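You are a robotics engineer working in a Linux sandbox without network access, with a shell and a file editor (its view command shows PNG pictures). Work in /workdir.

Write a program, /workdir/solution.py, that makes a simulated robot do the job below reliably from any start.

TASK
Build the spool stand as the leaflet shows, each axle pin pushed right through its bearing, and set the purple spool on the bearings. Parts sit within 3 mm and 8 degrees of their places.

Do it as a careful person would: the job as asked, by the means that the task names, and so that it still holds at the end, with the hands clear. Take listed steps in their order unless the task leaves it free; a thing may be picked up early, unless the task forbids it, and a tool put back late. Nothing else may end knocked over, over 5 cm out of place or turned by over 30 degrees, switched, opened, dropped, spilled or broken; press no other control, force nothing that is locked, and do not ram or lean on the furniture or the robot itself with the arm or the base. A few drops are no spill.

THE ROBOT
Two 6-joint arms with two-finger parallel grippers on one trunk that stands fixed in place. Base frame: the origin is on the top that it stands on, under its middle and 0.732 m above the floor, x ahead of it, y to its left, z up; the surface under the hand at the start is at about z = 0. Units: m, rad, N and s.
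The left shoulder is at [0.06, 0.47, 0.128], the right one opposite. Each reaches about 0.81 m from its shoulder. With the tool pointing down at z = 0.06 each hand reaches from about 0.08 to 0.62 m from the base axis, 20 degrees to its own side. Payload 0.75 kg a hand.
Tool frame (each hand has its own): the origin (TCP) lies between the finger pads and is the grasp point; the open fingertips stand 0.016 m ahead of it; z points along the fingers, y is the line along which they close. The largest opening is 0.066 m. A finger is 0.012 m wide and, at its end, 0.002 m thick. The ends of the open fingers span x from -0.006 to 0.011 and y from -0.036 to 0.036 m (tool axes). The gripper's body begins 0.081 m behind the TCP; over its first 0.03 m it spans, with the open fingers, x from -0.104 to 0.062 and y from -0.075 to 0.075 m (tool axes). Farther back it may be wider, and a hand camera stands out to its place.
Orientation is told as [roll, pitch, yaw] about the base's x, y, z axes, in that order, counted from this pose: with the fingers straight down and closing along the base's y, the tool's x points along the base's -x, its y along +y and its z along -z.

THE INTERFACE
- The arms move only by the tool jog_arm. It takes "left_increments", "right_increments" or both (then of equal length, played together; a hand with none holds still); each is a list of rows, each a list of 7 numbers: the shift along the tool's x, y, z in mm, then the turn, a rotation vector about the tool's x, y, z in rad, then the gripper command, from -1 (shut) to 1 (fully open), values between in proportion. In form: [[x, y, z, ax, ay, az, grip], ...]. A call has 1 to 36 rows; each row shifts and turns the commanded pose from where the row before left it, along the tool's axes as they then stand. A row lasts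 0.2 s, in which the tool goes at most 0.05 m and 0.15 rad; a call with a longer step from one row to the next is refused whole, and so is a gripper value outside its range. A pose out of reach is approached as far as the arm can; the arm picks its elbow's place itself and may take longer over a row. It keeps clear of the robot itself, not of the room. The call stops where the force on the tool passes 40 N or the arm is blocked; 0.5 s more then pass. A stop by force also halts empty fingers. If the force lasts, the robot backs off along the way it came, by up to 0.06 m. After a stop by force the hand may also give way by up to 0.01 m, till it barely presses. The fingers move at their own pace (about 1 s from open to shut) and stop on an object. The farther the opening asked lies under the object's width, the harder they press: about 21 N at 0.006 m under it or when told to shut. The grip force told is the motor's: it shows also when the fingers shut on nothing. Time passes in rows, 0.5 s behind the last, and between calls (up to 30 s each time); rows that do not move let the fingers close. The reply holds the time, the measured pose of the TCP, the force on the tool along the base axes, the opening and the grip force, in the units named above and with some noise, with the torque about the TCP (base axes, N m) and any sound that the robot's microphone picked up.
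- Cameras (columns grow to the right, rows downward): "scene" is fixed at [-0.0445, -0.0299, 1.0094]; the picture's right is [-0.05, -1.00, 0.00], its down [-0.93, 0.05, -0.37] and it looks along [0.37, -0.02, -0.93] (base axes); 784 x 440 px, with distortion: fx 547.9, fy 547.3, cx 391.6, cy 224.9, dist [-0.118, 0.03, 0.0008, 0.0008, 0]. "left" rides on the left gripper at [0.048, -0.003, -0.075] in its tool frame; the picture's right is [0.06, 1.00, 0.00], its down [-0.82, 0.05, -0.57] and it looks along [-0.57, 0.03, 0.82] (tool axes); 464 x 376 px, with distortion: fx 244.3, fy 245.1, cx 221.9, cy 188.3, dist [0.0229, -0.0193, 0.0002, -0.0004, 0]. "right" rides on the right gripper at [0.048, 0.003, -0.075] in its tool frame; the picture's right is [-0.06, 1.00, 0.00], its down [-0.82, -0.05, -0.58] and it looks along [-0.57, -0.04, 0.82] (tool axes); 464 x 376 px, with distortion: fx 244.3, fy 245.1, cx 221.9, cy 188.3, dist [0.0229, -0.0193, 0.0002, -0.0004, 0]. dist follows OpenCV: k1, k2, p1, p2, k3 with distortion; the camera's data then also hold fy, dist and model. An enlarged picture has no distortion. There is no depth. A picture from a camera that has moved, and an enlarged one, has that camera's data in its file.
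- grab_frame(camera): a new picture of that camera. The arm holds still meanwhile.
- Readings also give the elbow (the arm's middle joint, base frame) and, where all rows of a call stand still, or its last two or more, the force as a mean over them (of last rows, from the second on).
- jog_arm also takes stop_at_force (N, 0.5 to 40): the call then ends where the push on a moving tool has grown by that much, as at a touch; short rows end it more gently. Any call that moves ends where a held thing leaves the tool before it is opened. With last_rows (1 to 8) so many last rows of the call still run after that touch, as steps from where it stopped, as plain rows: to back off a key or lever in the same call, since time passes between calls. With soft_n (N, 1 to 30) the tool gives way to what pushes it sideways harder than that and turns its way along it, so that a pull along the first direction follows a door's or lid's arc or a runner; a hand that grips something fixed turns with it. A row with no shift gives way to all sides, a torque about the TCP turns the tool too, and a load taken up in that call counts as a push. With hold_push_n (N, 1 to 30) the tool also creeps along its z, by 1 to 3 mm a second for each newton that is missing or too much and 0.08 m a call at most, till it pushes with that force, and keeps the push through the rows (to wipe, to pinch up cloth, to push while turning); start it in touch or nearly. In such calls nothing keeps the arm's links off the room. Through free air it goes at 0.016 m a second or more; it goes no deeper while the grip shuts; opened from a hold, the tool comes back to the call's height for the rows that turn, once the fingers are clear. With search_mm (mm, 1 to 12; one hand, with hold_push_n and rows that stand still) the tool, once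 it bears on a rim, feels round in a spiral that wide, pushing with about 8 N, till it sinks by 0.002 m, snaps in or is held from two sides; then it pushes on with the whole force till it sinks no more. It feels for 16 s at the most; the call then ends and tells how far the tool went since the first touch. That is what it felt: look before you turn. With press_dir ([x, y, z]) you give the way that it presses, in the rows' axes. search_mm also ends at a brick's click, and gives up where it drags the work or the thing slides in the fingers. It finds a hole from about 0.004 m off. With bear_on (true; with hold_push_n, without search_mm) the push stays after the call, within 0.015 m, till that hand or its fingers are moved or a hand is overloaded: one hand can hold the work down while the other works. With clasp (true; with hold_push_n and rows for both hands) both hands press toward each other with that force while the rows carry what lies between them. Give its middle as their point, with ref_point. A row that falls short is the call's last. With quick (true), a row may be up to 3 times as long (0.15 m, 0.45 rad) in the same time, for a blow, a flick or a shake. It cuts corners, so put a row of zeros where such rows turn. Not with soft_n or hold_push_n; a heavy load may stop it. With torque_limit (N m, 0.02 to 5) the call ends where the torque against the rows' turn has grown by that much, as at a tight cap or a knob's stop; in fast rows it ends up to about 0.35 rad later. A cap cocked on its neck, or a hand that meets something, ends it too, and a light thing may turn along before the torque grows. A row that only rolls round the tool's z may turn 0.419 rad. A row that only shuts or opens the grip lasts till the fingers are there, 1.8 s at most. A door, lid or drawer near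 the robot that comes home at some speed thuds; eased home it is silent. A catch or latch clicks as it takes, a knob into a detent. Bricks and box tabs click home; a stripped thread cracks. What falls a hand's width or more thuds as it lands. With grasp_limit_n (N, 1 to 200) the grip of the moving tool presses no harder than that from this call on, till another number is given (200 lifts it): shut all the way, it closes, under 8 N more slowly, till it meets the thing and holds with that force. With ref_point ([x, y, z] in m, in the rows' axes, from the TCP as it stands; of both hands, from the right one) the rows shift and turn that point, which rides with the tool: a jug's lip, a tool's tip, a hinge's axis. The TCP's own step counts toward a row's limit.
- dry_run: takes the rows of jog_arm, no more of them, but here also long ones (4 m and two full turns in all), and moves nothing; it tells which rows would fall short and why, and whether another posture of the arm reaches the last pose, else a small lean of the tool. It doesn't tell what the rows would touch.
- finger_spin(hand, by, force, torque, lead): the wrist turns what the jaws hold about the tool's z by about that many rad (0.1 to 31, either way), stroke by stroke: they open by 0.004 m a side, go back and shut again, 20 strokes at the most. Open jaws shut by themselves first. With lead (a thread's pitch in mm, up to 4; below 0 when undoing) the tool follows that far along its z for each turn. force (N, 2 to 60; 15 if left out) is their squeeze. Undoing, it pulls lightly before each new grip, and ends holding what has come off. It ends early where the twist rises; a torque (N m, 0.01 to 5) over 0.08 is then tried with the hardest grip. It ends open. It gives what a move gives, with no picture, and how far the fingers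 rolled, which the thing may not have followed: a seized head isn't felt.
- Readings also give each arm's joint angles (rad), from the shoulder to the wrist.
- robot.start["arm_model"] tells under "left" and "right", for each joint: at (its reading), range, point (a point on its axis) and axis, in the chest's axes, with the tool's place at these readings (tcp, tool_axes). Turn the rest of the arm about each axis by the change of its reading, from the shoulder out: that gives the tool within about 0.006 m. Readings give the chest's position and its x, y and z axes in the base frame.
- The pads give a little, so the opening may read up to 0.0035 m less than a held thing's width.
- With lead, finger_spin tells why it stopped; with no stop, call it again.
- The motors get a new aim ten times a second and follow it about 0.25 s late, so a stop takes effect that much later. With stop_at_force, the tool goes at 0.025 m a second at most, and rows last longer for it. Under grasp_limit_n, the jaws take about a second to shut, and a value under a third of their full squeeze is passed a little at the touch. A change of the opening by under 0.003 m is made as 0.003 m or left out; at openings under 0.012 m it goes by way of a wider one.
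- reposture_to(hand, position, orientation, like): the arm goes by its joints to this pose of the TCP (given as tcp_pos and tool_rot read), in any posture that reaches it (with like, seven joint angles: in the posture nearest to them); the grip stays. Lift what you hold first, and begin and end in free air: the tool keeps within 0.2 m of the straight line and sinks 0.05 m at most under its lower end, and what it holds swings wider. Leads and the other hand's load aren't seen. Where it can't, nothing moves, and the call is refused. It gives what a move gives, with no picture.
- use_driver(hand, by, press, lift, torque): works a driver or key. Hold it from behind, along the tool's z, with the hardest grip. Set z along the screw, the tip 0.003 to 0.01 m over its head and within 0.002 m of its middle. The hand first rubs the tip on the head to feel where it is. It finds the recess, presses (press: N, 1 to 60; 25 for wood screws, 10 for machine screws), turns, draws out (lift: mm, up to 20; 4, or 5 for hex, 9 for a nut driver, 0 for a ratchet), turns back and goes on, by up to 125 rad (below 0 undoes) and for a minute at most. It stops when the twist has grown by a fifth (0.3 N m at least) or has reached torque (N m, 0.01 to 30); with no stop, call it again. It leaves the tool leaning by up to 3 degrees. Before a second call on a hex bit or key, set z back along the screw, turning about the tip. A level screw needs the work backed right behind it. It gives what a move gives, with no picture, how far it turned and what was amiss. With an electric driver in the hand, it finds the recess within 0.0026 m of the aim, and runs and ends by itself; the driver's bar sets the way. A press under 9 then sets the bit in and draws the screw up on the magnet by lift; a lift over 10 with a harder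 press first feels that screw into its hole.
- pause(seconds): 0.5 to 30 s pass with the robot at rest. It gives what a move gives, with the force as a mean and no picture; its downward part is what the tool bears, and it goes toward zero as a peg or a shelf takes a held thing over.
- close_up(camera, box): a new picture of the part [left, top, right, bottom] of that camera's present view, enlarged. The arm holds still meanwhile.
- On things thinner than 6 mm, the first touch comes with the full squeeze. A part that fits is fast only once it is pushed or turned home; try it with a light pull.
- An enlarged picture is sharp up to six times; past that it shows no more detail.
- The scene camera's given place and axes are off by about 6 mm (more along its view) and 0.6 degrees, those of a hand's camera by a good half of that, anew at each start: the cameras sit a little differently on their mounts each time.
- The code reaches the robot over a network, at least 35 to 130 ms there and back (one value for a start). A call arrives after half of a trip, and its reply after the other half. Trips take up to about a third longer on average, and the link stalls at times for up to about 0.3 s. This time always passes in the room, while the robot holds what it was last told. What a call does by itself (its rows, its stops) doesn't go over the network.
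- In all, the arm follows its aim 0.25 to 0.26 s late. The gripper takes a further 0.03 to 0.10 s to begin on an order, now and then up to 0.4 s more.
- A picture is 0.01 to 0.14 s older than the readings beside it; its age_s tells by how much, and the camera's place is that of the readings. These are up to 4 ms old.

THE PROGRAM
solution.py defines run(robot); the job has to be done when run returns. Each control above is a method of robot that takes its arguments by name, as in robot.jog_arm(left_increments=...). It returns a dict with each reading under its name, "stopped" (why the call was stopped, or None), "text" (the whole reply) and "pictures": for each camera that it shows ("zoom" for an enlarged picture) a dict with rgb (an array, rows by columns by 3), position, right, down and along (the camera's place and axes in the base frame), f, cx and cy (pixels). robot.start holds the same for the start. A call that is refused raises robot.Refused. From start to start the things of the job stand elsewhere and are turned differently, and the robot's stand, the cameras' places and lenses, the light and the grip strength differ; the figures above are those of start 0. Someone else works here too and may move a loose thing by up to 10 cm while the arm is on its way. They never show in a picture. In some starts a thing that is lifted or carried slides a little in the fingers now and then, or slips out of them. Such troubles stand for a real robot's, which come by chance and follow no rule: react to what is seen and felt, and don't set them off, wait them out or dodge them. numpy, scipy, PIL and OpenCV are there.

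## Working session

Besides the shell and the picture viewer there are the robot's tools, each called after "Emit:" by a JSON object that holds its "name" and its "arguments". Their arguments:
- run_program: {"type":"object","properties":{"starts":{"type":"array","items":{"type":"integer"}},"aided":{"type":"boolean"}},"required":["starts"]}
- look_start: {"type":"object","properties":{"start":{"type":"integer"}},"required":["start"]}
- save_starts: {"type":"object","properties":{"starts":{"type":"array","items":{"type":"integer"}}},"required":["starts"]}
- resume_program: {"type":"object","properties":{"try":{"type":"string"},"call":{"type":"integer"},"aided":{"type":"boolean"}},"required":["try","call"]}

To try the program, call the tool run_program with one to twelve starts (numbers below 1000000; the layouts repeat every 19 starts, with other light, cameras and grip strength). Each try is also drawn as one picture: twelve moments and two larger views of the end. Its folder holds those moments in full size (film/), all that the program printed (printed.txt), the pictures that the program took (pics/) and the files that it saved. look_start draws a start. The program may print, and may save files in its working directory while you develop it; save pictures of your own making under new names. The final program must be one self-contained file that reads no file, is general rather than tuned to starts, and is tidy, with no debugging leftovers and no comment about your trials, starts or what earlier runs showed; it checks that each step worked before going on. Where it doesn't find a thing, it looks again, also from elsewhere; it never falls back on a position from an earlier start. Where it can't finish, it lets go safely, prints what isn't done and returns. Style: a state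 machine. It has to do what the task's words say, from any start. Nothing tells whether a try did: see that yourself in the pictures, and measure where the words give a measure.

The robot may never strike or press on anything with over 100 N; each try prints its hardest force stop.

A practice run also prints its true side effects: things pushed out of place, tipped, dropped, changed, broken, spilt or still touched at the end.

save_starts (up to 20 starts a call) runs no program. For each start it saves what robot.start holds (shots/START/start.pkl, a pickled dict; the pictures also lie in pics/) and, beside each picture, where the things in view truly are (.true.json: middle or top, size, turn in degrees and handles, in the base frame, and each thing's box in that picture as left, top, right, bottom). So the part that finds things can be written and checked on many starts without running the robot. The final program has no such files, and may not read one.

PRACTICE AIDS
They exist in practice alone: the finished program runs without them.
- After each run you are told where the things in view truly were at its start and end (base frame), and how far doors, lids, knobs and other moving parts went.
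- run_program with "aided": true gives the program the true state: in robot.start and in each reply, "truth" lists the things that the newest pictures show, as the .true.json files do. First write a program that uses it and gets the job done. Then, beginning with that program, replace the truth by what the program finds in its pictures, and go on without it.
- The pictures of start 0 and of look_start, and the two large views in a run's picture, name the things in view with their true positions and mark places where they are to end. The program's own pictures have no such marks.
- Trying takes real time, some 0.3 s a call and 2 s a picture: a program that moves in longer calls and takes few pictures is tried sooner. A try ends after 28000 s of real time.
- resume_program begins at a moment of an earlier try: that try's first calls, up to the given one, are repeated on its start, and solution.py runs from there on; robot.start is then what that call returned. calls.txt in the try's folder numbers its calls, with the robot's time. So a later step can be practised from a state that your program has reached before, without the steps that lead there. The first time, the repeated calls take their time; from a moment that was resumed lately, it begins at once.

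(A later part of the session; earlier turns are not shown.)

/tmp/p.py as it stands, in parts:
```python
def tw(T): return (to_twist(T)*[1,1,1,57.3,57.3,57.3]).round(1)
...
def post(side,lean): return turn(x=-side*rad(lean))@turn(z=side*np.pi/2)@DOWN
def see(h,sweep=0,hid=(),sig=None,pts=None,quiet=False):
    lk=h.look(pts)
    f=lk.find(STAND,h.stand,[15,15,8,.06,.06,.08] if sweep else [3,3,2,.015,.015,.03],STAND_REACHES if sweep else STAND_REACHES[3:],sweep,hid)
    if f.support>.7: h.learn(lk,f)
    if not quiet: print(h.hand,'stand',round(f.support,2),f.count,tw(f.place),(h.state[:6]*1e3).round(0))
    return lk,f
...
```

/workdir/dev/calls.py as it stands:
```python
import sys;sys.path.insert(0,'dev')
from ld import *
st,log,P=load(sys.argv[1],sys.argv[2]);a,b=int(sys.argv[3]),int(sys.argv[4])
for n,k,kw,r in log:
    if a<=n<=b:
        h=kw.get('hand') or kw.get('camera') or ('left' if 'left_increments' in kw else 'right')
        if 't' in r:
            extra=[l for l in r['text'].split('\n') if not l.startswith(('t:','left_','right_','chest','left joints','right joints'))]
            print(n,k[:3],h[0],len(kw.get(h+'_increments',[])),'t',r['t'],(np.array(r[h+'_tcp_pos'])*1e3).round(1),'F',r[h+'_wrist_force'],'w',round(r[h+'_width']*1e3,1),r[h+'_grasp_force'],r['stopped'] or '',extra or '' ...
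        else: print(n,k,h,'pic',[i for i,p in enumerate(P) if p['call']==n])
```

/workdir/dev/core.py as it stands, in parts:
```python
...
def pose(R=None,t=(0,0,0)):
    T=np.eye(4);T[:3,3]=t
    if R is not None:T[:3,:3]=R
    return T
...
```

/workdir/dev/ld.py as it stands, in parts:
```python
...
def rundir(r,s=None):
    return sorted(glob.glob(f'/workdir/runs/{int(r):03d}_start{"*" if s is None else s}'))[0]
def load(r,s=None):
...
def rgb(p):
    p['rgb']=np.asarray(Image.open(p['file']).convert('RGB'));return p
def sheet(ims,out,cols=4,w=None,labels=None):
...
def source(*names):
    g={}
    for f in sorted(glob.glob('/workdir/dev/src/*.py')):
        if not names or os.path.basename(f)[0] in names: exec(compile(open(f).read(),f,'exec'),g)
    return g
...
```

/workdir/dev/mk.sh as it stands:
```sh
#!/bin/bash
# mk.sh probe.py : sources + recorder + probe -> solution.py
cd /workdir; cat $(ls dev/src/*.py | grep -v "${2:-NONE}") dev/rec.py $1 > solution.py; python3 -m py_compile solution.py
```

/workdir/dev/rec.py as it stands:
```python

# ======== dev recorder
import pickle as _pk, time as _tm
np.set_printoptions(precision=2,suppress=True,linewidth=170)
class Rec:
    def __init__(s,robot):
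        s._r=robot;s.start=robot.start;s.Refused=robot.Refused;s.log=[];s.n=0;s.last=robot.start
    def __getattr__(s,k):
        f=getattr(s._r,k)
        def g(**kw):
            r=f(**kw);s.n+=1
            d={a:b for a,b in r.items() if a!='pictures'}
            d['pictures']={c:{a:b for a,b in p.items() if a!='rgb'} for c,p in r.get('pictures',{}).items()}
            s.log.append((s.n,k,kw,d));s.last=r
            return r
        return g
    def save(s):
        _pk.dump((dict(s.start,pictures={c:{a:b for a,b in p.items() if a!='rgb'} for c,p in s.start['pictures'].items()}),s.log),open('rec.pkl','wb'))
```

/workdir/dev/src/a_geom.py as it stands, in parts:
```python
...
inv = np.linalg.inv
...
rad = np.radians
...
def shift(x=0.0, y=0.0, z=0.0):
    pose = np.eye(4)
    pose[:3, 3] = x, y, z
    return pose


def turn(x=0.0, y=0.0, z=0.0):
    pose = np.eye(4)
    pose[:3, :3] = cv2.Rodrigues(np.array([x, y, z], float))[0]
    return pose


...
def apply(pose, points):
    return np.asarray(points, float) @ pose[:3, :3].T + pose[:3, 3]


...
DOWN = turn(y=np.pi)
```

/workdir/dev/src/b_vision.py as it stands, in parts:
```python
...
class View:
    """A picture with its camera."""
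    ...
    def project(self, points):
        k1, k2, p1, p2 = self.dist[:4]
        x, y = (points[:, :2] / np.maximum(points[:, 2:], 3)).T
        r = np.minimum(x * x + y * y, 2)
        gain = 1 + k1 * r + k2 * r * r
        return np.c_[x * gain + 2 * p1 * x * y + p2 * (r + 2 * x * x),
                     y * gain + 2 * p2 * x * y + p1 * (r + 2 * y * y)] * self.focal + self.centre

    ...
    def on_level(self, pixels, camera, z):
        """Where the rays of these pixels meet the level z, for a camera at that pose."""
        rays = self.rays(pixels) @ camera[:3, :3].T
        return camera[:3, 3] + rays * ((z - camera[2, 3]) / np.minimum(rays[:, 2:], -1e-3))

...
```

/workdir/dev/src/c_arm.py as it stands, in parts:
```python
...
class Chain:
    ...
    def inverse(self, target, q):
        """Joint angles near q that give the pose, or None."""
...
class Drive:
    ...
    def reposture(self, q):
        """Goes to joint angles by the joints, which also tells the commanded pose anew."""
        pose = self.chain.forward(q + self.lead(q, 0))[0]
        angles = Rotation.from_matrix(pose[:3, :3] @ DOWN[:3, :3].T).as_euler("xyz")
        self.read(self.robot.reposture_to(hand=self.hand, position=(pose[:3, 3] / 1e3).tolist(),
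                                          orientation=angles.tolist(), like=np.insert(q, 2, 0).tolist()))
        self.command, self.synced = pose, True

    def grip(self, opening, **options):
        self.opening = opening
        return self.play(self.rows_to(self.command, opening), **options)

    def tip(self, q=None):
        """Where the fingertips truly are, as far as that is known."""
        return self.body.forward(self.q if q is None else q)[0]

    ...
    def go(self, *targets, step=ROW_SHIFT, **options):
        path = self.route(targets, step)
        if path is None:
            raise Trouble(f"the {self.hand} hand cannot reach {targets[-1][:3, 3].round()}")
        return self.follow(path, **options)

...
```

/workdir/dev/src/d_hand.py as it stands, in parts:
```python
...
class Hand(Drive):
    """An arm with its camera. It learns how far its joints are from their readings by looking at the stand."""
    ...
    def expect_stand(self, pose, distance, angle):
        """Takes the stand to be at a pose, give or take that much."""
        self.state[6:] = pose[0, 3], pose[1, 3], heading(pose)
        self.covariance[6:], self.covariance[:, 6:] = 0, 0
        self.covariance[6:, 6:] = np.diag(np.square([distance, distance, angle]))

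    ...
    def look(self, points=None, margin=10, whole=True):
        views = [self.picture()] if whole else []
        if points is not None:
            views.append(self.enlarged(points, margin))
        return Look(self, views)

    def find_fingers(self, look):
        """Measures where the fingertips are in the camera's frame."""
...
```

```bash
cd /workdir; cat > dev/p_t4.py <<'EOF'
def main(robot):
    B=shift(*np.array([t for t in robot.start['truth'] if t['name']=='stand base'][0]['centre'])*1e3);B[2,3]=9
    L=Hand(robot,'left');R=Hand(robot,'right')
    for a,pos in((R,[300,-350,260]),(L,[300,300,200])):
        a.reposture(a.chain.inverse(shift(*pos)@DOWN,a.q));a.expect_stand(B,.5,.003)
    for h in(L,R):
        s=h.side
        h.go(B@shift(0,s*75,200)@post(s,25),B@shift(0,s*75,75)@post(s,25));lk=h.look();f=h.find_fingers(lk)
        see(h,35)
        h.go(B@shift(20,s*45,45)@post(s,30));see(h,20)
        h.go(B@shift(20,s*20,120)@DOWN);see(h,20)
        h.go(B@shift(0,s*75,200)@DOWN,B@shift(0,s*250,200)@DOWN)
    out=[]
    # left camera looks at right hand
    L.go(B@shift(0,230,190)@turn(x=-rad(85))@turn(z=np.pi/2)@DOWN@turn(y=0)) if 0 else None
    L.go(shift(300,190,150)@turn(x=-rad(50))@turn(z=-np.pi/2)@DOWN)
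    for yaw,w in((0,30),(-np.pi/2,30),(-np.pi/2,66),(np.pi,66)):
        R.go(shift(300,-60,90)@turn(z=yaw)@DOWN,opening=w);lk=L.look();out.append((lk.camera,R.tip()))
    R.go(shift(300,-60,220)@DOWN,shift(300,-300,220)@DOWN)
    L.go(shift(280,130,130)@turn(y=rad(40))@turn(z=np.pi)@DOWN) if 0 else None
    L.go(shift(260,130,150)@turn(z=rad(-150))@turn(y=-rad(35))@DOWN);lk=L.look();out.append((lk.camera,None))
    L.go(shift(300,300,200)@DOWN)
    def spool():
        r=robot.grab_frame(camera='scene');t=[t for t in r['truth'] if 'spool' in t['name'] and 'small' in t['name']]
        print(t and (t[0]['centre'],t[0]['yaw'],t[0]['tilt']))
    t=[t for t in robot.start['truth'] if t['name']=='small filament spool'][0]
    P=shift(*np.array(t['centre'])*1e3)@turn(z=rad(t['yaw']-90))
    for d,lean in(((0,70,120),0),((30,-50,130),0),((30,0,100),0),((0,0,90),20)):
        R.go(P@shift(*d)@turn(y=rad(lean))@DOWN);lk=R.look();out.append((lk.camera,P))
    T=P@shift(0,0,45)@DOWN;R.go(P@shift(0,0,85)@DOWN);R.go(T,step=10);R.grip(0);print(R.width);R.load=.3
    R.go(shift(0,0,25)@T,step=8,free=False);print(R.width,tw(inv(shift(0,0,25)@T)@R.tip()));spool()
    Q=B@shift(70,-180,70+45)@DOWN
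    R.go(shift(0,0,25)@Q);print(R.width,tw(inv(shift(0,0,25)@Q)@R.tip()));spool();R.look()
    R.go(shift(0,0,-2)@Q,step=5,free=False);print(tw(inv(Q)@R.tip()),R.force);R.load=0;R.grip(66);spool();R.go(shift(0,0,45)@Q,step=10);spool()
    robot.pause(seconds=10);spool()
    R.go(B@shift(20,-235,170)@DOWN);lk=R.look();out.append((lk.camera,None))
    _pk.dump(out,open('cams.pkl','wb'))
EOF
cat dev/p_com.py dev/p_t4.py > /tmp/p.py; dev/mk.sh /tmp/p.py
```

```text
(no output)
```

Emit:
{"name": "run_program", "arguments": {"starts": [5], "aided": true}}

```text
start 5: the program ran to its end; ended at 98 s after 57 calls; force stops 0; side effects: none; picture: runs/012_start5/film.png
truly, at the start (base frame, m): ball bearing middle [0.384, 0.265, 0.02], turned 0.0 degrees; axle pin middle [0.271, 0.265, 0.017], turned -90.0 degrees; ball bearing middle [0.384, 0.217, 0.02], turned 0.0 degrees; axle pin middle [0.271, 0.213, 0.017], turned -90.0 degrees; ball bearing middle [0.384, 0.169, 0.02], turned 0.0 degrees; axle pin middle [0.271, 0.161, 0.017], turned -90.0 degrees; ball bearing middle [0.384, 0.121, 0.02], turned 0.0 degrees; axle pin middle [0.271, 0.109, 0.017], turned -90.0 degrees; small filament spool middle [0.348, -0.339, 0.079], turned 66.0 degrees; stand base middle [0.315, -0.025, 0.022], turned -90.0 degrees; stand kit board middle [0.325, -0.025, 0.009], turned -90.0 degrees; spool stand leaflet middle [0.595, 0.07, 0.133], turned -89.0 degrees
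truly, at the end (base frame, m): ball bearing middle [0.384, 0.265, 0.02], turned 0.0 degrees; axle pin middle [0.271, 0.265, 0.017], turned -90.0 degrees; ball bearing middle [0.384, 0.217, 0.02], turned 0.0 degrees; axle pin middle [0.271, 0.213, 0.017], turned -90.0 degrees; ball bearing middle [0.384, 0.169, 0.02], turned 0.0 degrees; axle pin middle [0.271, 0.161, 0.017], turned -90.0 degrees; ball bearing middle [0.384, 0.121, 0.02], turned 0.0 degrees; axle pin middle [0.271, 0.109, 0.017], turned -90.0 degrees; small filament spool middle [0.674, -0.187, 0.07], turned 105.0 degrees; stand base middle [0.315, -0.025, 0.022], turned -90.0 degrees; stand kit board middle [0.325, -0.025, 0.009], turned -90.0 degrees; spool stand leaflet middle [0.595, 0.07, 0.133], turned -89.0 degrees
left stand 0.98 408 [314.9 -25.2   8.9  -0.3   0.2  -0.2] [ 5. -2. -4. -9.  6. 71.]
left stand 1.0 564 [314.8 -25.    9.   -0.2   0.   -0.1] [  5.  -2.  -5. -11.   7.  74.]
left stand 1.0 443 [315.2 -24.8   8.7  -0.2   0.2   0.1] [ 5. -3. -2. -9.  4. 71.]
right stand 0.88 422 [315.  -24.9   8.9   0.    0.1   0. ] [ 3. -4. -2.  2.  4.  1.]
right stand 0.95 567 [314.6 -24.8   9.    0.1  -0.    0. ] [ 0. -3. -3.  6.  6. -3.]
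right stand 0.98 405 [314.8 -24.9   9.6  -0.7   0.5  -0.1] [ -2.  -2.  -3.  10.   7. -10.]
49.6
49.6 [ 0.1 -0.7  1.5  0.4  0.1  0.1]
([0.347, -0.34, 0.102], 66.0, 6)
49.6 [ 0.8  0.9 -0.7  0.   0.2  0. ]
([0.383, -0.205, 0.104], 90.0, 5)
[-3.8  1.7 -7.2 -0.7 -1.  -0.1] [11.   9.2  9.8]
([0.387, -0.2, 0.085], 90.0, 5)
([0.446, -0.201, 0.079], 95.0, 43)
([0.674, -0.187, 0.07], 105.0, 123)
```

```bash
cd /workdir; export OMP_NUM_THREADS=1; python3 dev/calls.py 12 5 18 60 | grep pic | tr '\n' ';'; python3 dev/ld.py 12 5 4 0 8 9 10 11 12 13 14 15 16 19 23
```

```text
21 grab_frame left pic [8];23 grab_frame left pic [9];25 grab_frame left pic [10];28 grab_frame left pic [11];31 grab_frame left pic [12];34 grab_frame right pic [13];36 grab_frame right pic [14];38 grab_frame right pic [15];40 grab_frame right pic [16];45 grab_frame scene pic [17];47 grab_frame scene pic [18];48 grab_frame right pic [19];51 grab_frame scene pic [20];53 grab_frame scene pic [21];55 grab_frame scene pic [22];57 grab_frame right pic [23];
```

View /tmp/a.png

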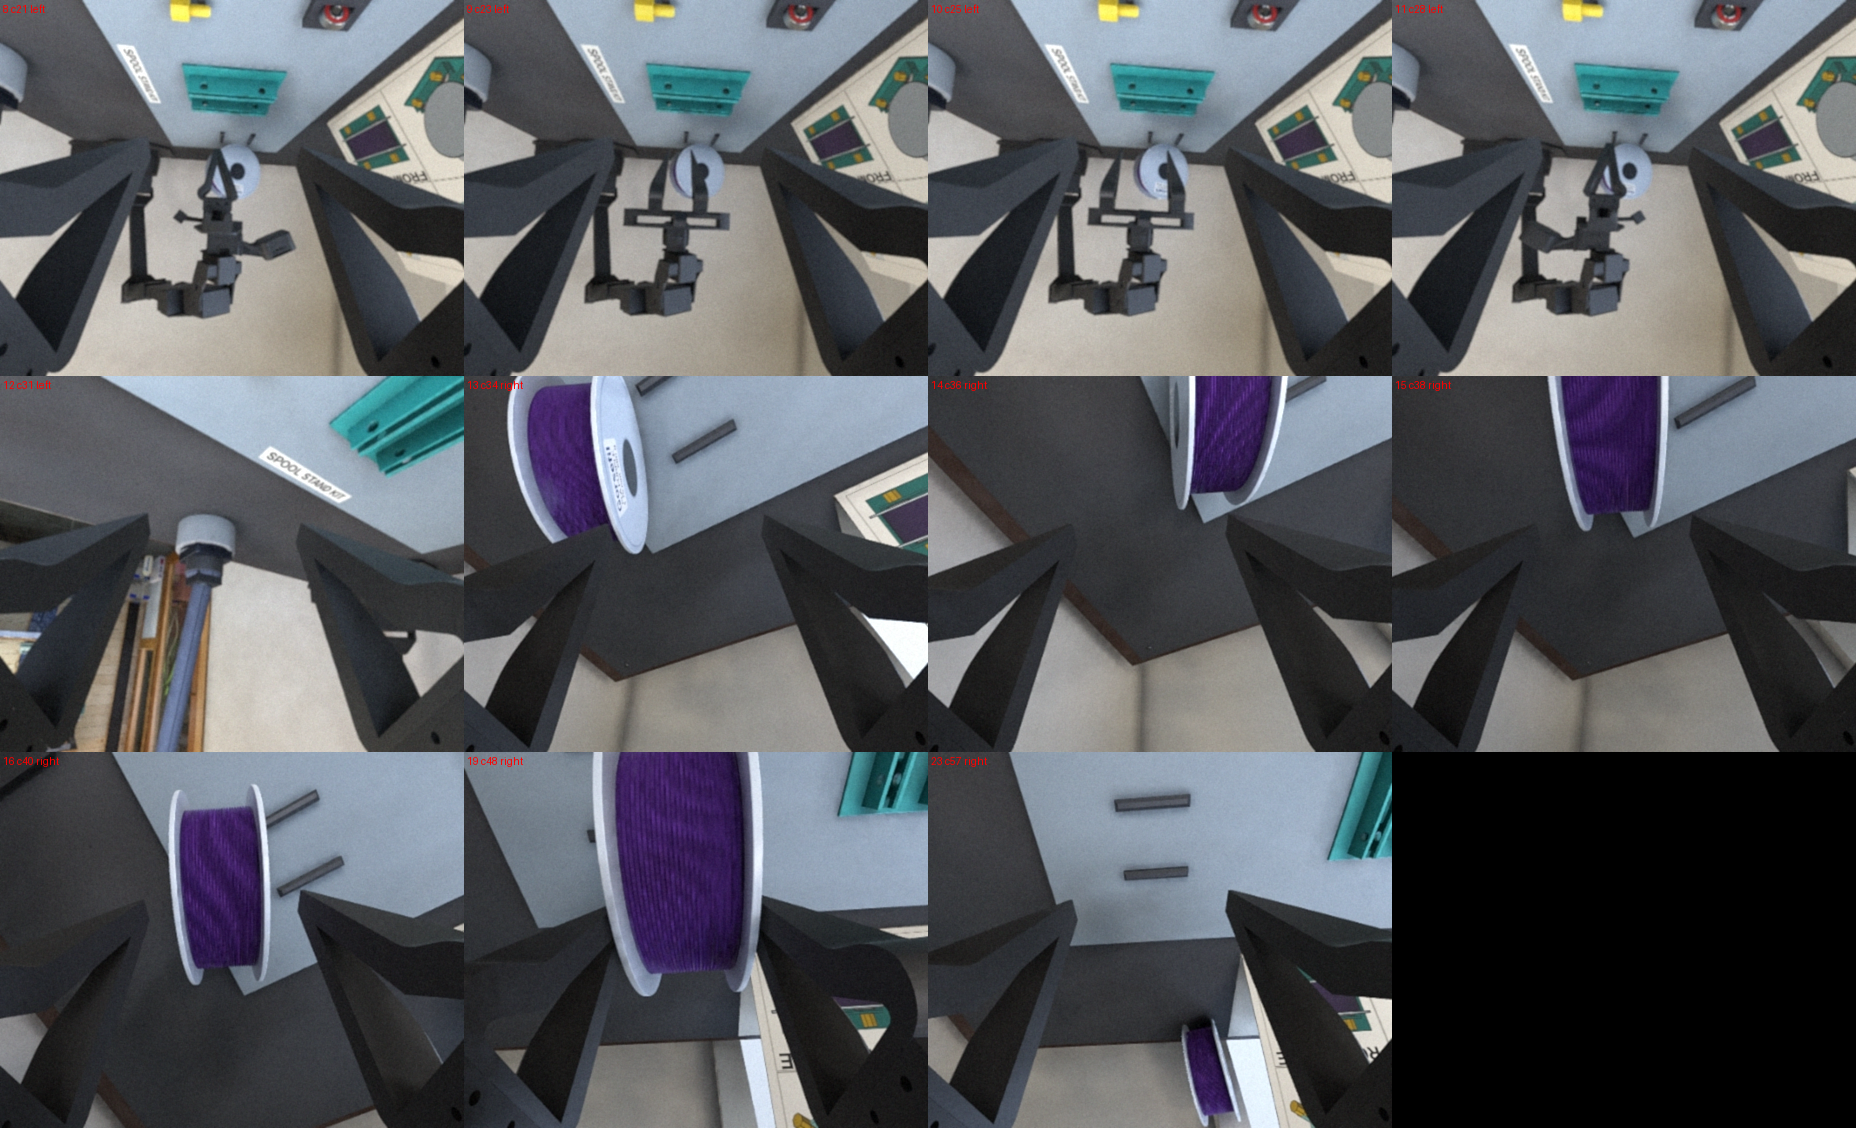

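```bash
cd /workdir; export OMP_NUM_THREADS=1; cat > /tmp/x.py <<'EOF'
import sys;sys.path.insert(0,'dev')
from ld import *
G=source('a','b','c');globals().update(G)
st,log,P=load(12,5);C=pickle.load(open(rundir(12,5)+'/cams.pkl','rb'))
ims=[]
for k,(i,ax) in enumerate(((8,0),(10,1))):
    cam,T=C[i-8];v=View(rgb(P[i]));u,w=np.meshgrid(np.arange(-130,130,.5),np.arange(-270,20,.5))
    pts=np.zeros((u.size,3));pts[:,ax]=u.ravel();pts[:,2]=w.ravel()
    px=v.project(apply(inv(cam)@T,pts)).reshape(*u.shape,2).astype('f4');im=cv2.remap(v.rgb,px,None,cv2.INTER_CUBIC)
    for a in range(-120,130,20): im[:,(a+130)*2]=(255,0,0) if a%100==0 else im[:,(a+130)*2]//2+[0,90,0]
    for a in range(-260,20,20): im[(a+270)*2]=(255,0,0) if a%100==0 else im[(a+270)*2]//2+[0,90,0]
    ims.append(im)
sheet(ims,'/tmp/a.png',2)
cam,_=C[4];v=View(rgb(P[12]))
print('pole foot',v.on_level([[177,150],[236,150],[206,139]],cam,0))
cam,_=C[-1];v=View(rgb(P[23]))
for z in(9,15,17): print('chocks',z,v.on_level([[187,48],[262,42],[187,59],[262,54],[196,120],[260,115],[196,128],[260,124]],cam,z)[:,:2].round(0).tolist())
print('board',v.on_level([[141,194],[84,0],[300,188]],cam,9))
EOF
python3 /tmp/x.py
```

```text
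pole foot [[-12.14  50.66   0.  ]
 [ 48.62 -28.62   0.  ]
 [ 48.06  28.61   0.  ]]
chocks 9 [[308.0, -290.0], [308.0, -220.0], [317.0, -292.0], [317.0, -220.0], [377.0, -291.0], [376.0, -220.0], [386.0, -292.0], [386.0, -220.0]]
chocks 15 [[307.0, -289.0], [307.0, -221.0], [316.0, -291.0], [317.0, -221.0], [374.0, -290.0], [374.0, -221.0], [383.0, -291.0], [383.0, -221.0]]
chocks 17 [[307.0, -289.0], [307.0, -221.0], [316.0, -290.0], [317.0, -221.0], [374.0, -289.0], [373.0, -221.0], [383.0, -291.0], [383.0, -221.0]]
board [[ 471.6  -376.47    9.  ]
 [ 266.53 -372.88    9.  ]
 [ 475.73 -165.74    9.  ]]
```

View /tmp/a.png

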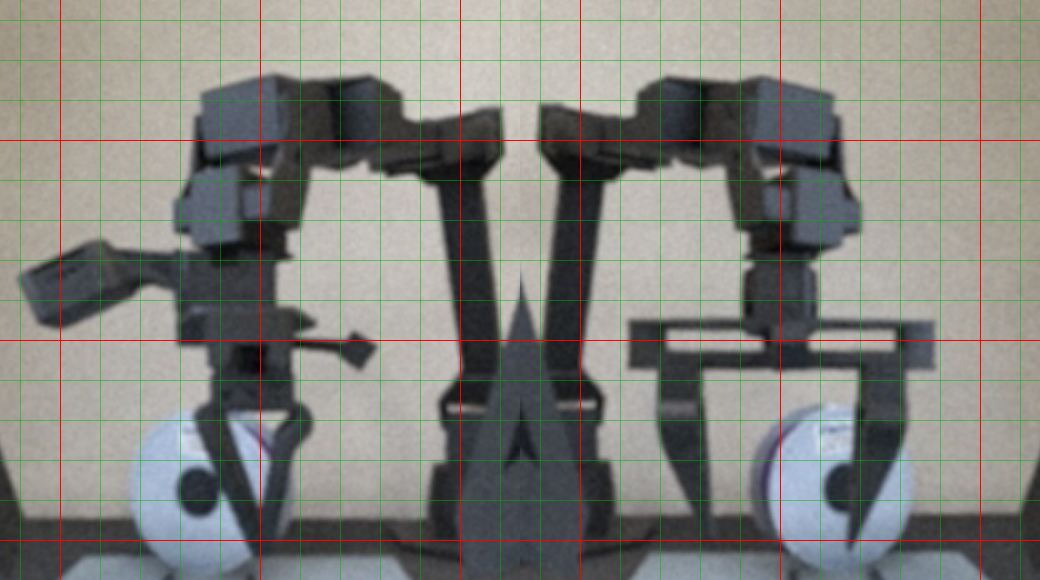

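```bash
cd /workdir; export OMP_NUM_THREADS=1; cat > /tmp/x.py <<'EOF'
import sys,json;sys.path.insert(0,'dev')
from ld import *
G=source('a','b','c');globals().update(G)
st,log,P=load(9,0);ims=[rgb(p)['rgb'] for p in P[-2:]]+[rgb(P[24])['rgb']]
st,log,P=load(10,5);ims+=[rgb(P[i])['rgb'] for i in(11,12,13)]
st,log,P=load(11,5);ims+=[rgb(p)['rgb'] for p in P[-2:]]
sheet(ims,'/tmp/a.png',4,420)
BX=dict(zip(range(19),[(315,25),(215,25),(265,-25),(215,25),(215,-25),(315,-25),(265,-25),(315,25),(215,-25),(265,-25),(265,25),(365,-25),(215,-25),(365,-25),(315,25),(265,-25),(365,25),(215,25),(215,25)]))
ims=[]
for S in range(19):
    st=pickle.load(open(f'shots/{S}/start.pkl','rb'));v=View(st['pictures']['scene']);print(S,v.pose[:3,3].round(0),round(v.focal[0]),end='; ')
    y,x=np.meshgrid(np.arange(380,-380,-2.5),np.arange(190,-170,-2.5));pts=np.c_[x.ravel()+BX[S][0],y.ravel()+BX[S][1],np.full(x.size,12)]
    im=cv2.remap(v.rgb,v.project(apply(inv(v.pose),pts)).reshape(*x.shape,2).astype('f4'),None,cv2.INTER_LINEAR)
    for a,b in((-3,-230),(64,-230),(0,0),(69,218)): cv2.circle(im,(int((380-b)/2.5),int((190-a)/2.5)),2,(255,0,0),-1)
    ims.append(im)
sheet(ims,'/tmp/b.png',5,labels=range(19))
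EOF
python3 /tmp/x.py
```

```text
0 [ -44.  -30. 1009.] 548; 1 [-155.   38. 1086.] 548; 2 [  7. 244. 903.] 541; 3 [-212.   34. 1298.] 548; 4 [-26. -75. 935.] 485; 5 [-131. -238. 1274.] 548; 6 [  80. -111.  928.] 543; 7 [-102.   18. 1277.] 548; 8 [-56. 122. 950.] 548; 9 [ 23. 256. 908.] 528; 10 [ -28. -143. 1086.] 548; 11 [  30. -222. 1248.] 548; 12 [-244.  469.  652.] 538; 13 [156. -81. 948.] 529; 14 [ 72.  91. 959.] 544; 15 [-256.  569.  448.] 546; 16 [  -4. -412.  813.] 548; 17 [-127.  444.  899.] 479; 18 [-134.  422.  829.] 548; 
```

```bash
cd /workdir; ls; ls dev dev/src runs; wc -l dev/src/*; cat dev/src/a_geom.py dev/src/b_vision.py
```

```text
__pycache__
dev
pics
runs
shots
solution.py
start0
dev:
an_cal.py
an_cal2.py
an_db.py
basefit.py
calls.py
core.py
fit0.py
fitfing.py
kin.py
ld.py
lib0.py
mk.sh
mont.py
p_com.py
p_fing.py
p_t1.py
p_t2.py
p_t3.py
p_t4.py
reach.py
rec.py
shapefit.py
src
viz.py

dev/src:
a_geom.py
b_vision.py
b_wshapes.py
c_arm.py
d_hand.py

runs:
002_start0
003_start0
004_start0
005_start0
006_start3
006_start6
006_start8
006_start9
007_start0
007_start3
008_start0
008_start3
009_start0
010_start5
011_start5
012_start5
   77 dev/src/a_geom.py
  208 dev/src/b_vision.py
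   86 dev/src/b_wshapes.py
  219 dev/src/c_arm.py
  106 dev/src/d_hand.py
  696 total
"""Builds the spool stand: four bearings, four axle pins, then the spool on top.

Lengths are in mm and angles in rad. A pose is a 4 x 4 matrix; "a_in_b" takes points of frame a to frame b.
"""
import itertools

import cv2
import numpy as np
from scipy.spatial.transform import Rotation

inv = np.linalg.inv
norm = np.linalg.norm
rad = np.radians


# ---------------------------------------------------------------- geometry

def unit(v):
    return v / (norm(v, axis=-1, keepdims=True) + 1e-12)


def shift(x=0.0, y=0.0, z=0.0):
    pose = np.eye(4)
    pose[:3, 3] = x, y, z
    return pose


def turn(x=0.0, y=0.0, z=0.0):
    pose = np.eye(4)
    pose[:3, :3] = cv2.Rodrigues(np.array([x, y, z], float))[0]
    return pose


def from_twist(twist):
    """The pose that shifts by the first three numbers and turns by the last three."""
    return shift(*twist[:3]) @ turn(*twist[3:])


def to_twist(pose):
    return np.r_[pose[:3, 3], Rotation.from_matrix(pose[:3, :3]).as_rotvec()]


def pose_of(axes, origin):
    pose = shift(*origin)
    pose[:3, :3] = Rotation.from_matrix(np.transpose(axes)).as_matrix()
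    return pose


def apply(pose, points):
    return np.asarray(points, float) @ pose[:3, :3].T + pose[:3, 3]


def gap(pose, target):
    """Shift and turn from a pose to a target, along the world's axes."""
    return np.r_[target[:3, 3] - pose[:3, 3], Rotation.from_matrix(target[:3, :3] @ pose[:3, :3].T).as_rotvec()]


def heading(pose):
    return np.arctan2(pose[1, 0], pose[0, 0])


def wrap(angle, period=2 * np.pi):
    return (angle + period / 2) % period - period / 2


def box(low, high):
    return np.array(list(itertools.product(*zip(low, high))), float)


def ring(radius, y, count=48, phase=0.0):
    """Points of a circle round the y axis."""
    angles = phase + np.arange(count) * 2 * np.pi / count
    return np.c_[radius * np.cos(angles), np.full(count, y), radius * np.sin(angles)]


DOWN = turn(y=np.pi)


# ---------------------------------------------------------------- pictures

def ramp(x, low, high):
    return np.clip((x - low) / (high - low), 0, 1)


COLOURS = {
    "teal": lambda r, g, b: ramp(g - r, 0.16, 0.32) * ramp(b - g, 0.35, 0.2),
    "yellow": lambda r, g, b: ramp(g - b, 0.14, 0.4) * ramp(g - r, 0.2, 0.08) * ramp(g - r, -0.55, -0.4),
    "purple": lambda r, g, b: ramp(b - g, 0.25, 0.45) * ramp(r - g, -0.05, 0.1),
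    "red": lambda r, g, b: ramp(r - g, 0.3, 0.6) * ramp(r - b, 0.15, 0.4),
    "dark": lambda r, g, b: 5.6 - (r + g + b) / 3,
}


class View:
    """A picture with its camera."""

    def __init__(self, picture):
        self.rgb = np.asarray(picture["rgb"])
        self.height, self.width = self.rgb.shape[:2]
        self.focal = np.array([picture["f"], picture.get("fy", picture["f"])])
        self.centre = np.array([picture["cx"], picture["cy"]])
        self.dist = np.array(picture.get("dist", np.zeros(5)), float)
        self.pose = pose_of([picture["right"], picture["down"], picture["along"]], np.array(picture["position"]) * 1e3)
        self.tone = cv2.GaussianBlur(np.sqrt(self.rgb.astype(np.float32) + 4), (0, 0), 0.7)
        self.logs = np.log(cv2.GaussianBlur(self.rgb.astype(np.float32), (0, 0), 1.0) + 12)
        self.maps = {}

    def colour(self, name):
        """How much each pixel is of a colour, from 0 to 1."""
        if name not in self.maps:
            self.maps[name] = COLOURS[name](*np.moveaxis(self.logs, 2, 0)).astype(np.float32)
        return self.maps[name]

    def project(self, points):
        k1, k2, p1, p2 = self.dist[:4]
        x, y = (points[:, :2] / np.maximum(points[:, 2:], 3)).T
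        r = np.minimum(x * x + y * y, 2)
        gain = 1 + k1 * r + k2 * r * r
        return np.c_[x * gain + 2 * p1 * x * y + p2 * (r + 2 * x * x),
                     y * gain + 2 * p2 * x * y + p1 * (r + 2 * y * y)] * self.focal + self.centre

    def rays(self, pixels):
        matrix = np.array([[self.focal[0], 0, self.centre[0]], [0, self.focal[1], self.centre[1]], [0, 0, 1]])
        flat = cv2.undistortPoints(np.array(pixels, float).reshape(-1, 1, 2), matrix, self.dist)[:, 0]
        return np.c_[flat, np.ones(len(flat))]

    def on_level(self, pixels, camera, z):
        """Where the rays of these pixels meet the level z, for a camera at that pose."""
        rays = self.rays(pixels) @ camera[:3, :3].T
        return camera[:3, 3] + rays * ((z - camera[2, 3]) / np.minimum(rays[:, 2:], -1e-3))

    def shows(self, pixels, border=3):
        return np.all((pixels > border) & (pixels < np.array([self.width, self.height]) - 1 - border), axis=1)

    def mask(self, solids, grow=0):
        """The pixels covered by convex solids, each given by its corners in the camera's frame."""
        mask = np.zeros((self.height, self.width), np.uint8)
        for corners in solids:
            if corners[:, 2].max() > 3:
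                pixels = np.clip(self.project(corners), -2e4, 2e4)
                cv2.fillConvexPoly(mask, cv2.convexHull(np.rint(pixels * 8).astype(np.int32)), 1, cv2.LINE_8, 3)
        if grow:
            size = 2 * abs(grow) + 1
            mask = (cv2.dilate if grow > 0 else cv2.erode)(mask, cv2.getStructuringElement(cv2.MORPH_ELLIPSE, (size, size)))
        return mask > 0

    def at(self, image, pixels):
        columns, rows = np.rint(pixels).astype(int).T
        return image[np.clip(rows, 0, self.height - 1), np.clip(columns, 0, self.width - 1)]

    def blobs(self, colour, least, ignore=None):
        """The pixels of each patch of a colour."""
        mask = self.colour(colour) > 0.5
        if ignore is not None:
            mask &= ~ignore
        count, labels, stats, _ = cv2.connectedComponentsWithStats(mask.astype(np.uint8))
        return [np.argwhere(labels == i)[:, ::-1].astype(float) for i in range(1, count) if stats[i, 4] >= least]

    def across(self, image, pixels, normals, reach):
        """The image's values along each normal, averaged a little along the edge."""
        line = pixels[:, None] + np.arange(-reach, reach + 1)[:, None] * normals[:, None]
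        along = np.c_[-normals[:, 1], normals[:, 0]][:, None]
        return np.mean([cv2.remap(image, (line + k * along).astype(np.float32), None, cv2.INTER_LINEAR,
                                  borderMode=cv2.BORDER_REPLICATE) for k in (-2, -1, 0, 1, 2)], axis=0)

    def seek_edges(self, pixels, normals, outer, colour, reach):
        """Along each normal: how far off the likeliest edge is, and how clear it is."""
        tone = self.across(self.tone, pixels, normals, reach + 2)
        slope = norm(tone[:, 2:] - tone[:, :-2], axis=2)
        before, middle, after = slope[:, :-2], slope[:, 1:-1], slope[:, 2:]
        share = self.across(self.colour(colour), pixels, normals, reach + 3)
        inside, outside = share[:, :-6], share[:, 6:]
        fitting = np.where(outer[:, None], ramp(inside - outside, 0.08, 0.4), ramp(np.maximum(inside, outside), 0.3, 0.6))
        offsets = np.arange(-reach, reach + 1)
        clear = fitting * ramp(middle, 0.12, 1.0) * (middle >= before) * (middle > after)
        score = clear * np.sqrt(middle) * np.exp(-(offsets / (0.8 * reach)) ** 2)
        best = (np.arange(len(pixels)), score.argmax(1))
        fine = 0.5 * (before[best] - after[best]) / np.minimum(before[best] - 2 * middle[best] + after[best], -1e-6)
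        return offsets[best[1]] + np.clip(fine, -0.5, 0.5), clear[best]


class Shape:
    """A thing of one colour, made of convex solids; its outline is what the camera follows."""

    def __init__(self, colour, solids, usable=None):
        self.colour, self.solids, self.usable = colour, solids, usable

    def placed(self, pose):
        return [apply(pose, corners) for corners in self.solids]

    def outline(self, view, pose, spacing=4.0):
        """Points of the outline in the thing's frame, with outward normals in the picture."""
        placed, points, normals = self.placed(pose), [], []
        for i, corners in enumerate(self.solids):
            pixels = view.project(placed[i])
            first = cv2.convexHull(pixels.astype(np.float32), returnPoints=False)[:, 0]
            second = np.roll(first, -1)
            lengths = np.minimum(norm(pixels[second] - pixels[first], axis=1), 900)
            ends = np.cumsum(lengths)
            marks = np.arange(spacing / 2, ends[-1], spacing)
            side = np.searchsorted(ends, marks)
            part = ((ends[side] - marks) / lengths[side])[:, None]
            own = corners[first[side]] * part + corners[second[side]] * (1 - part)
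            spots = view.project(apply(pose, own))
            way = unit(pixels[second[side]] - pixels[first[side]])
            out = np.c_[way[:, 1], -way[:, 0]]
            free = ~view.at(view.mask(placed[:i] + placed[i + 1:]), spots + 2 * out)
            points.append(own[free])
            normals.append(out[free])
        points, normals = np.vstack(points), np.vstack(normals)
        keep = self.usable(points) if self.usable else np.ones(len(points), bool)
        return points[keep], normals[keep], np.ones(keep.sum(), bool)

    edges = outline


class Fit:
    """Where a thing is in a camera's frame, and how well the picture bears that out."""

    def __init__(self, pose, support=0.0, count=0, covariance=None):
        self.pose, self.support, self.count, self.covariance = pose, support, count, covariance


def track(views, shape, pose, sigmas, reaches, blockers=(), expected=None):
    """Fits a shape's pose to the edges in pictures taken from one place.

    sigmas tell how far the pose may stray from the expected one, along and about the thing's own axes;
    reaches are the search widths of the rounds, in mm; blockers are solids that may hide the thing.
    """
    expected = pose if expected is None else expected
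    blocked = [view.mask(blockers, 3 + int(view.focal[0] / 300)) for view in views]
    prior = 1 / np.r_[sigmas, 0.4]
    nudges = [from_twist(twist) for twist in np.diag([1e-2] * 3 + [1e-4] * 3)]
    swell, fit = 0.0, Fit(pose)
    for reach_mm in reaches:
        found = []
        for view, hidden in zip(views, blocked):
            points, normals, outer = (shape.outline if reach_mm > 2 else shape.edges)(view, pose)
            pixels = view.project(apply(pose, points))
            keep = view.shows(pixels) & ~view.at(hidden, pixels) & (apply(pose, points)[:, 2] > 20)
            if keep.sum() < 5:
                continue
            points, normals, outer, pixels = points[keep], normals[keep], outer[keep], pixels[keep]
            scale = view.focal[0] / np.median(apply(pose, points)[:, 2])
            reach = int(np.clip(reach_mm * scale, 3, 60))
            offsets, clear = view.seek_edges(pixels, normals, outer, shape.colour, reach)
            edges = pixels + offsets[:, None] * normals
            clear = clear * view.shows(edges) * ~view.at(hidden, edges)
            found.append((view, points, normals, outer, edges, clear, max(0.45, reach / 8), max(1.2, 0.35 * scale)))
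        if not found:
            return Fit(pose)

        def misses(trial):
            return np.concatenate([((f[0].project(apply(trial, f[1])) - f[4]) * f[2]).sum(1) for f in found])

        outer, clear = (np.concatenate([f[k] for f in found]) for k in (3, 5))
        noise, allowed = (np.concatenate([np.full(len(f[1]), f[k]) for f in found]) for k in (6, 7))
        for widening in (4, 2, 1):
            miss = misses(pose)
            jacobian = np.c_[np.transpose([misses(pose @ n) - miss for n in nudges]) / ([1e-2] * 3 + [1e-4] * 3), outer]
            miss = miss + swell * outer
            weight = clear / (1 + (miss / (noise * widening)) ** 2) / (3 * noise) ** 2
            information = (jacobian.T * weight) @ jacobian + np.diag(prior ** 2)
            strayed = np.r_[to_twist(inv(expected) @ pose), swell]
            step = -np.linalg.solve(information, jacobian.T @ (weight * miss) + prior ** 2 * strayed)
            pose, swell = pose @ from_twist(step[:6]), swell + step[6]
        agrees = (np.abs(misses(pose) + swell * outer) < allowed) & (clear > 0.05)
        fit = Fit(pose, agrees[outer].mean() if outer.any() else 0.0, int(agrees.sum()), inv(information)[:6, :6])
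        fit.swell, fit.found = swell, found
    return fit


def slide(view, shape, pose, reach, blockers=()):
    """Shifts a pose across the line of sight, by up to reach, to where the shape covers its colour best."""
    pixels = int(min(reach * view.focal[0] / pose[2, 3], 200))
    small = max(1, pixels // 20)
    solids = shape.placed(pose)
    stencil = 2.0 * view.mask(solids) - view.mask(solids, 2 + 2 * small)
    evidence = (2 * view.colour(shape.colour) - 1) * ~view.mask(blockers, 2)
    stencil, evidence = (cv2.resize(a.astype(np.float32), None, fx=1 / small, fy=1 / small, interpolation=cv2.INTER_AREA)
                         for a in (stencil, evidence))
    score = cv2.matchTemplate(np.pad(evidence, pixels // small), stencil, cv2.TM_CCORR)
    moved = (np.array(cv2.minMaxLoc(score)[3]) - pixels // small) * small
    return shift(*moved / view.focal * pose[2, 3]) @ pose
```

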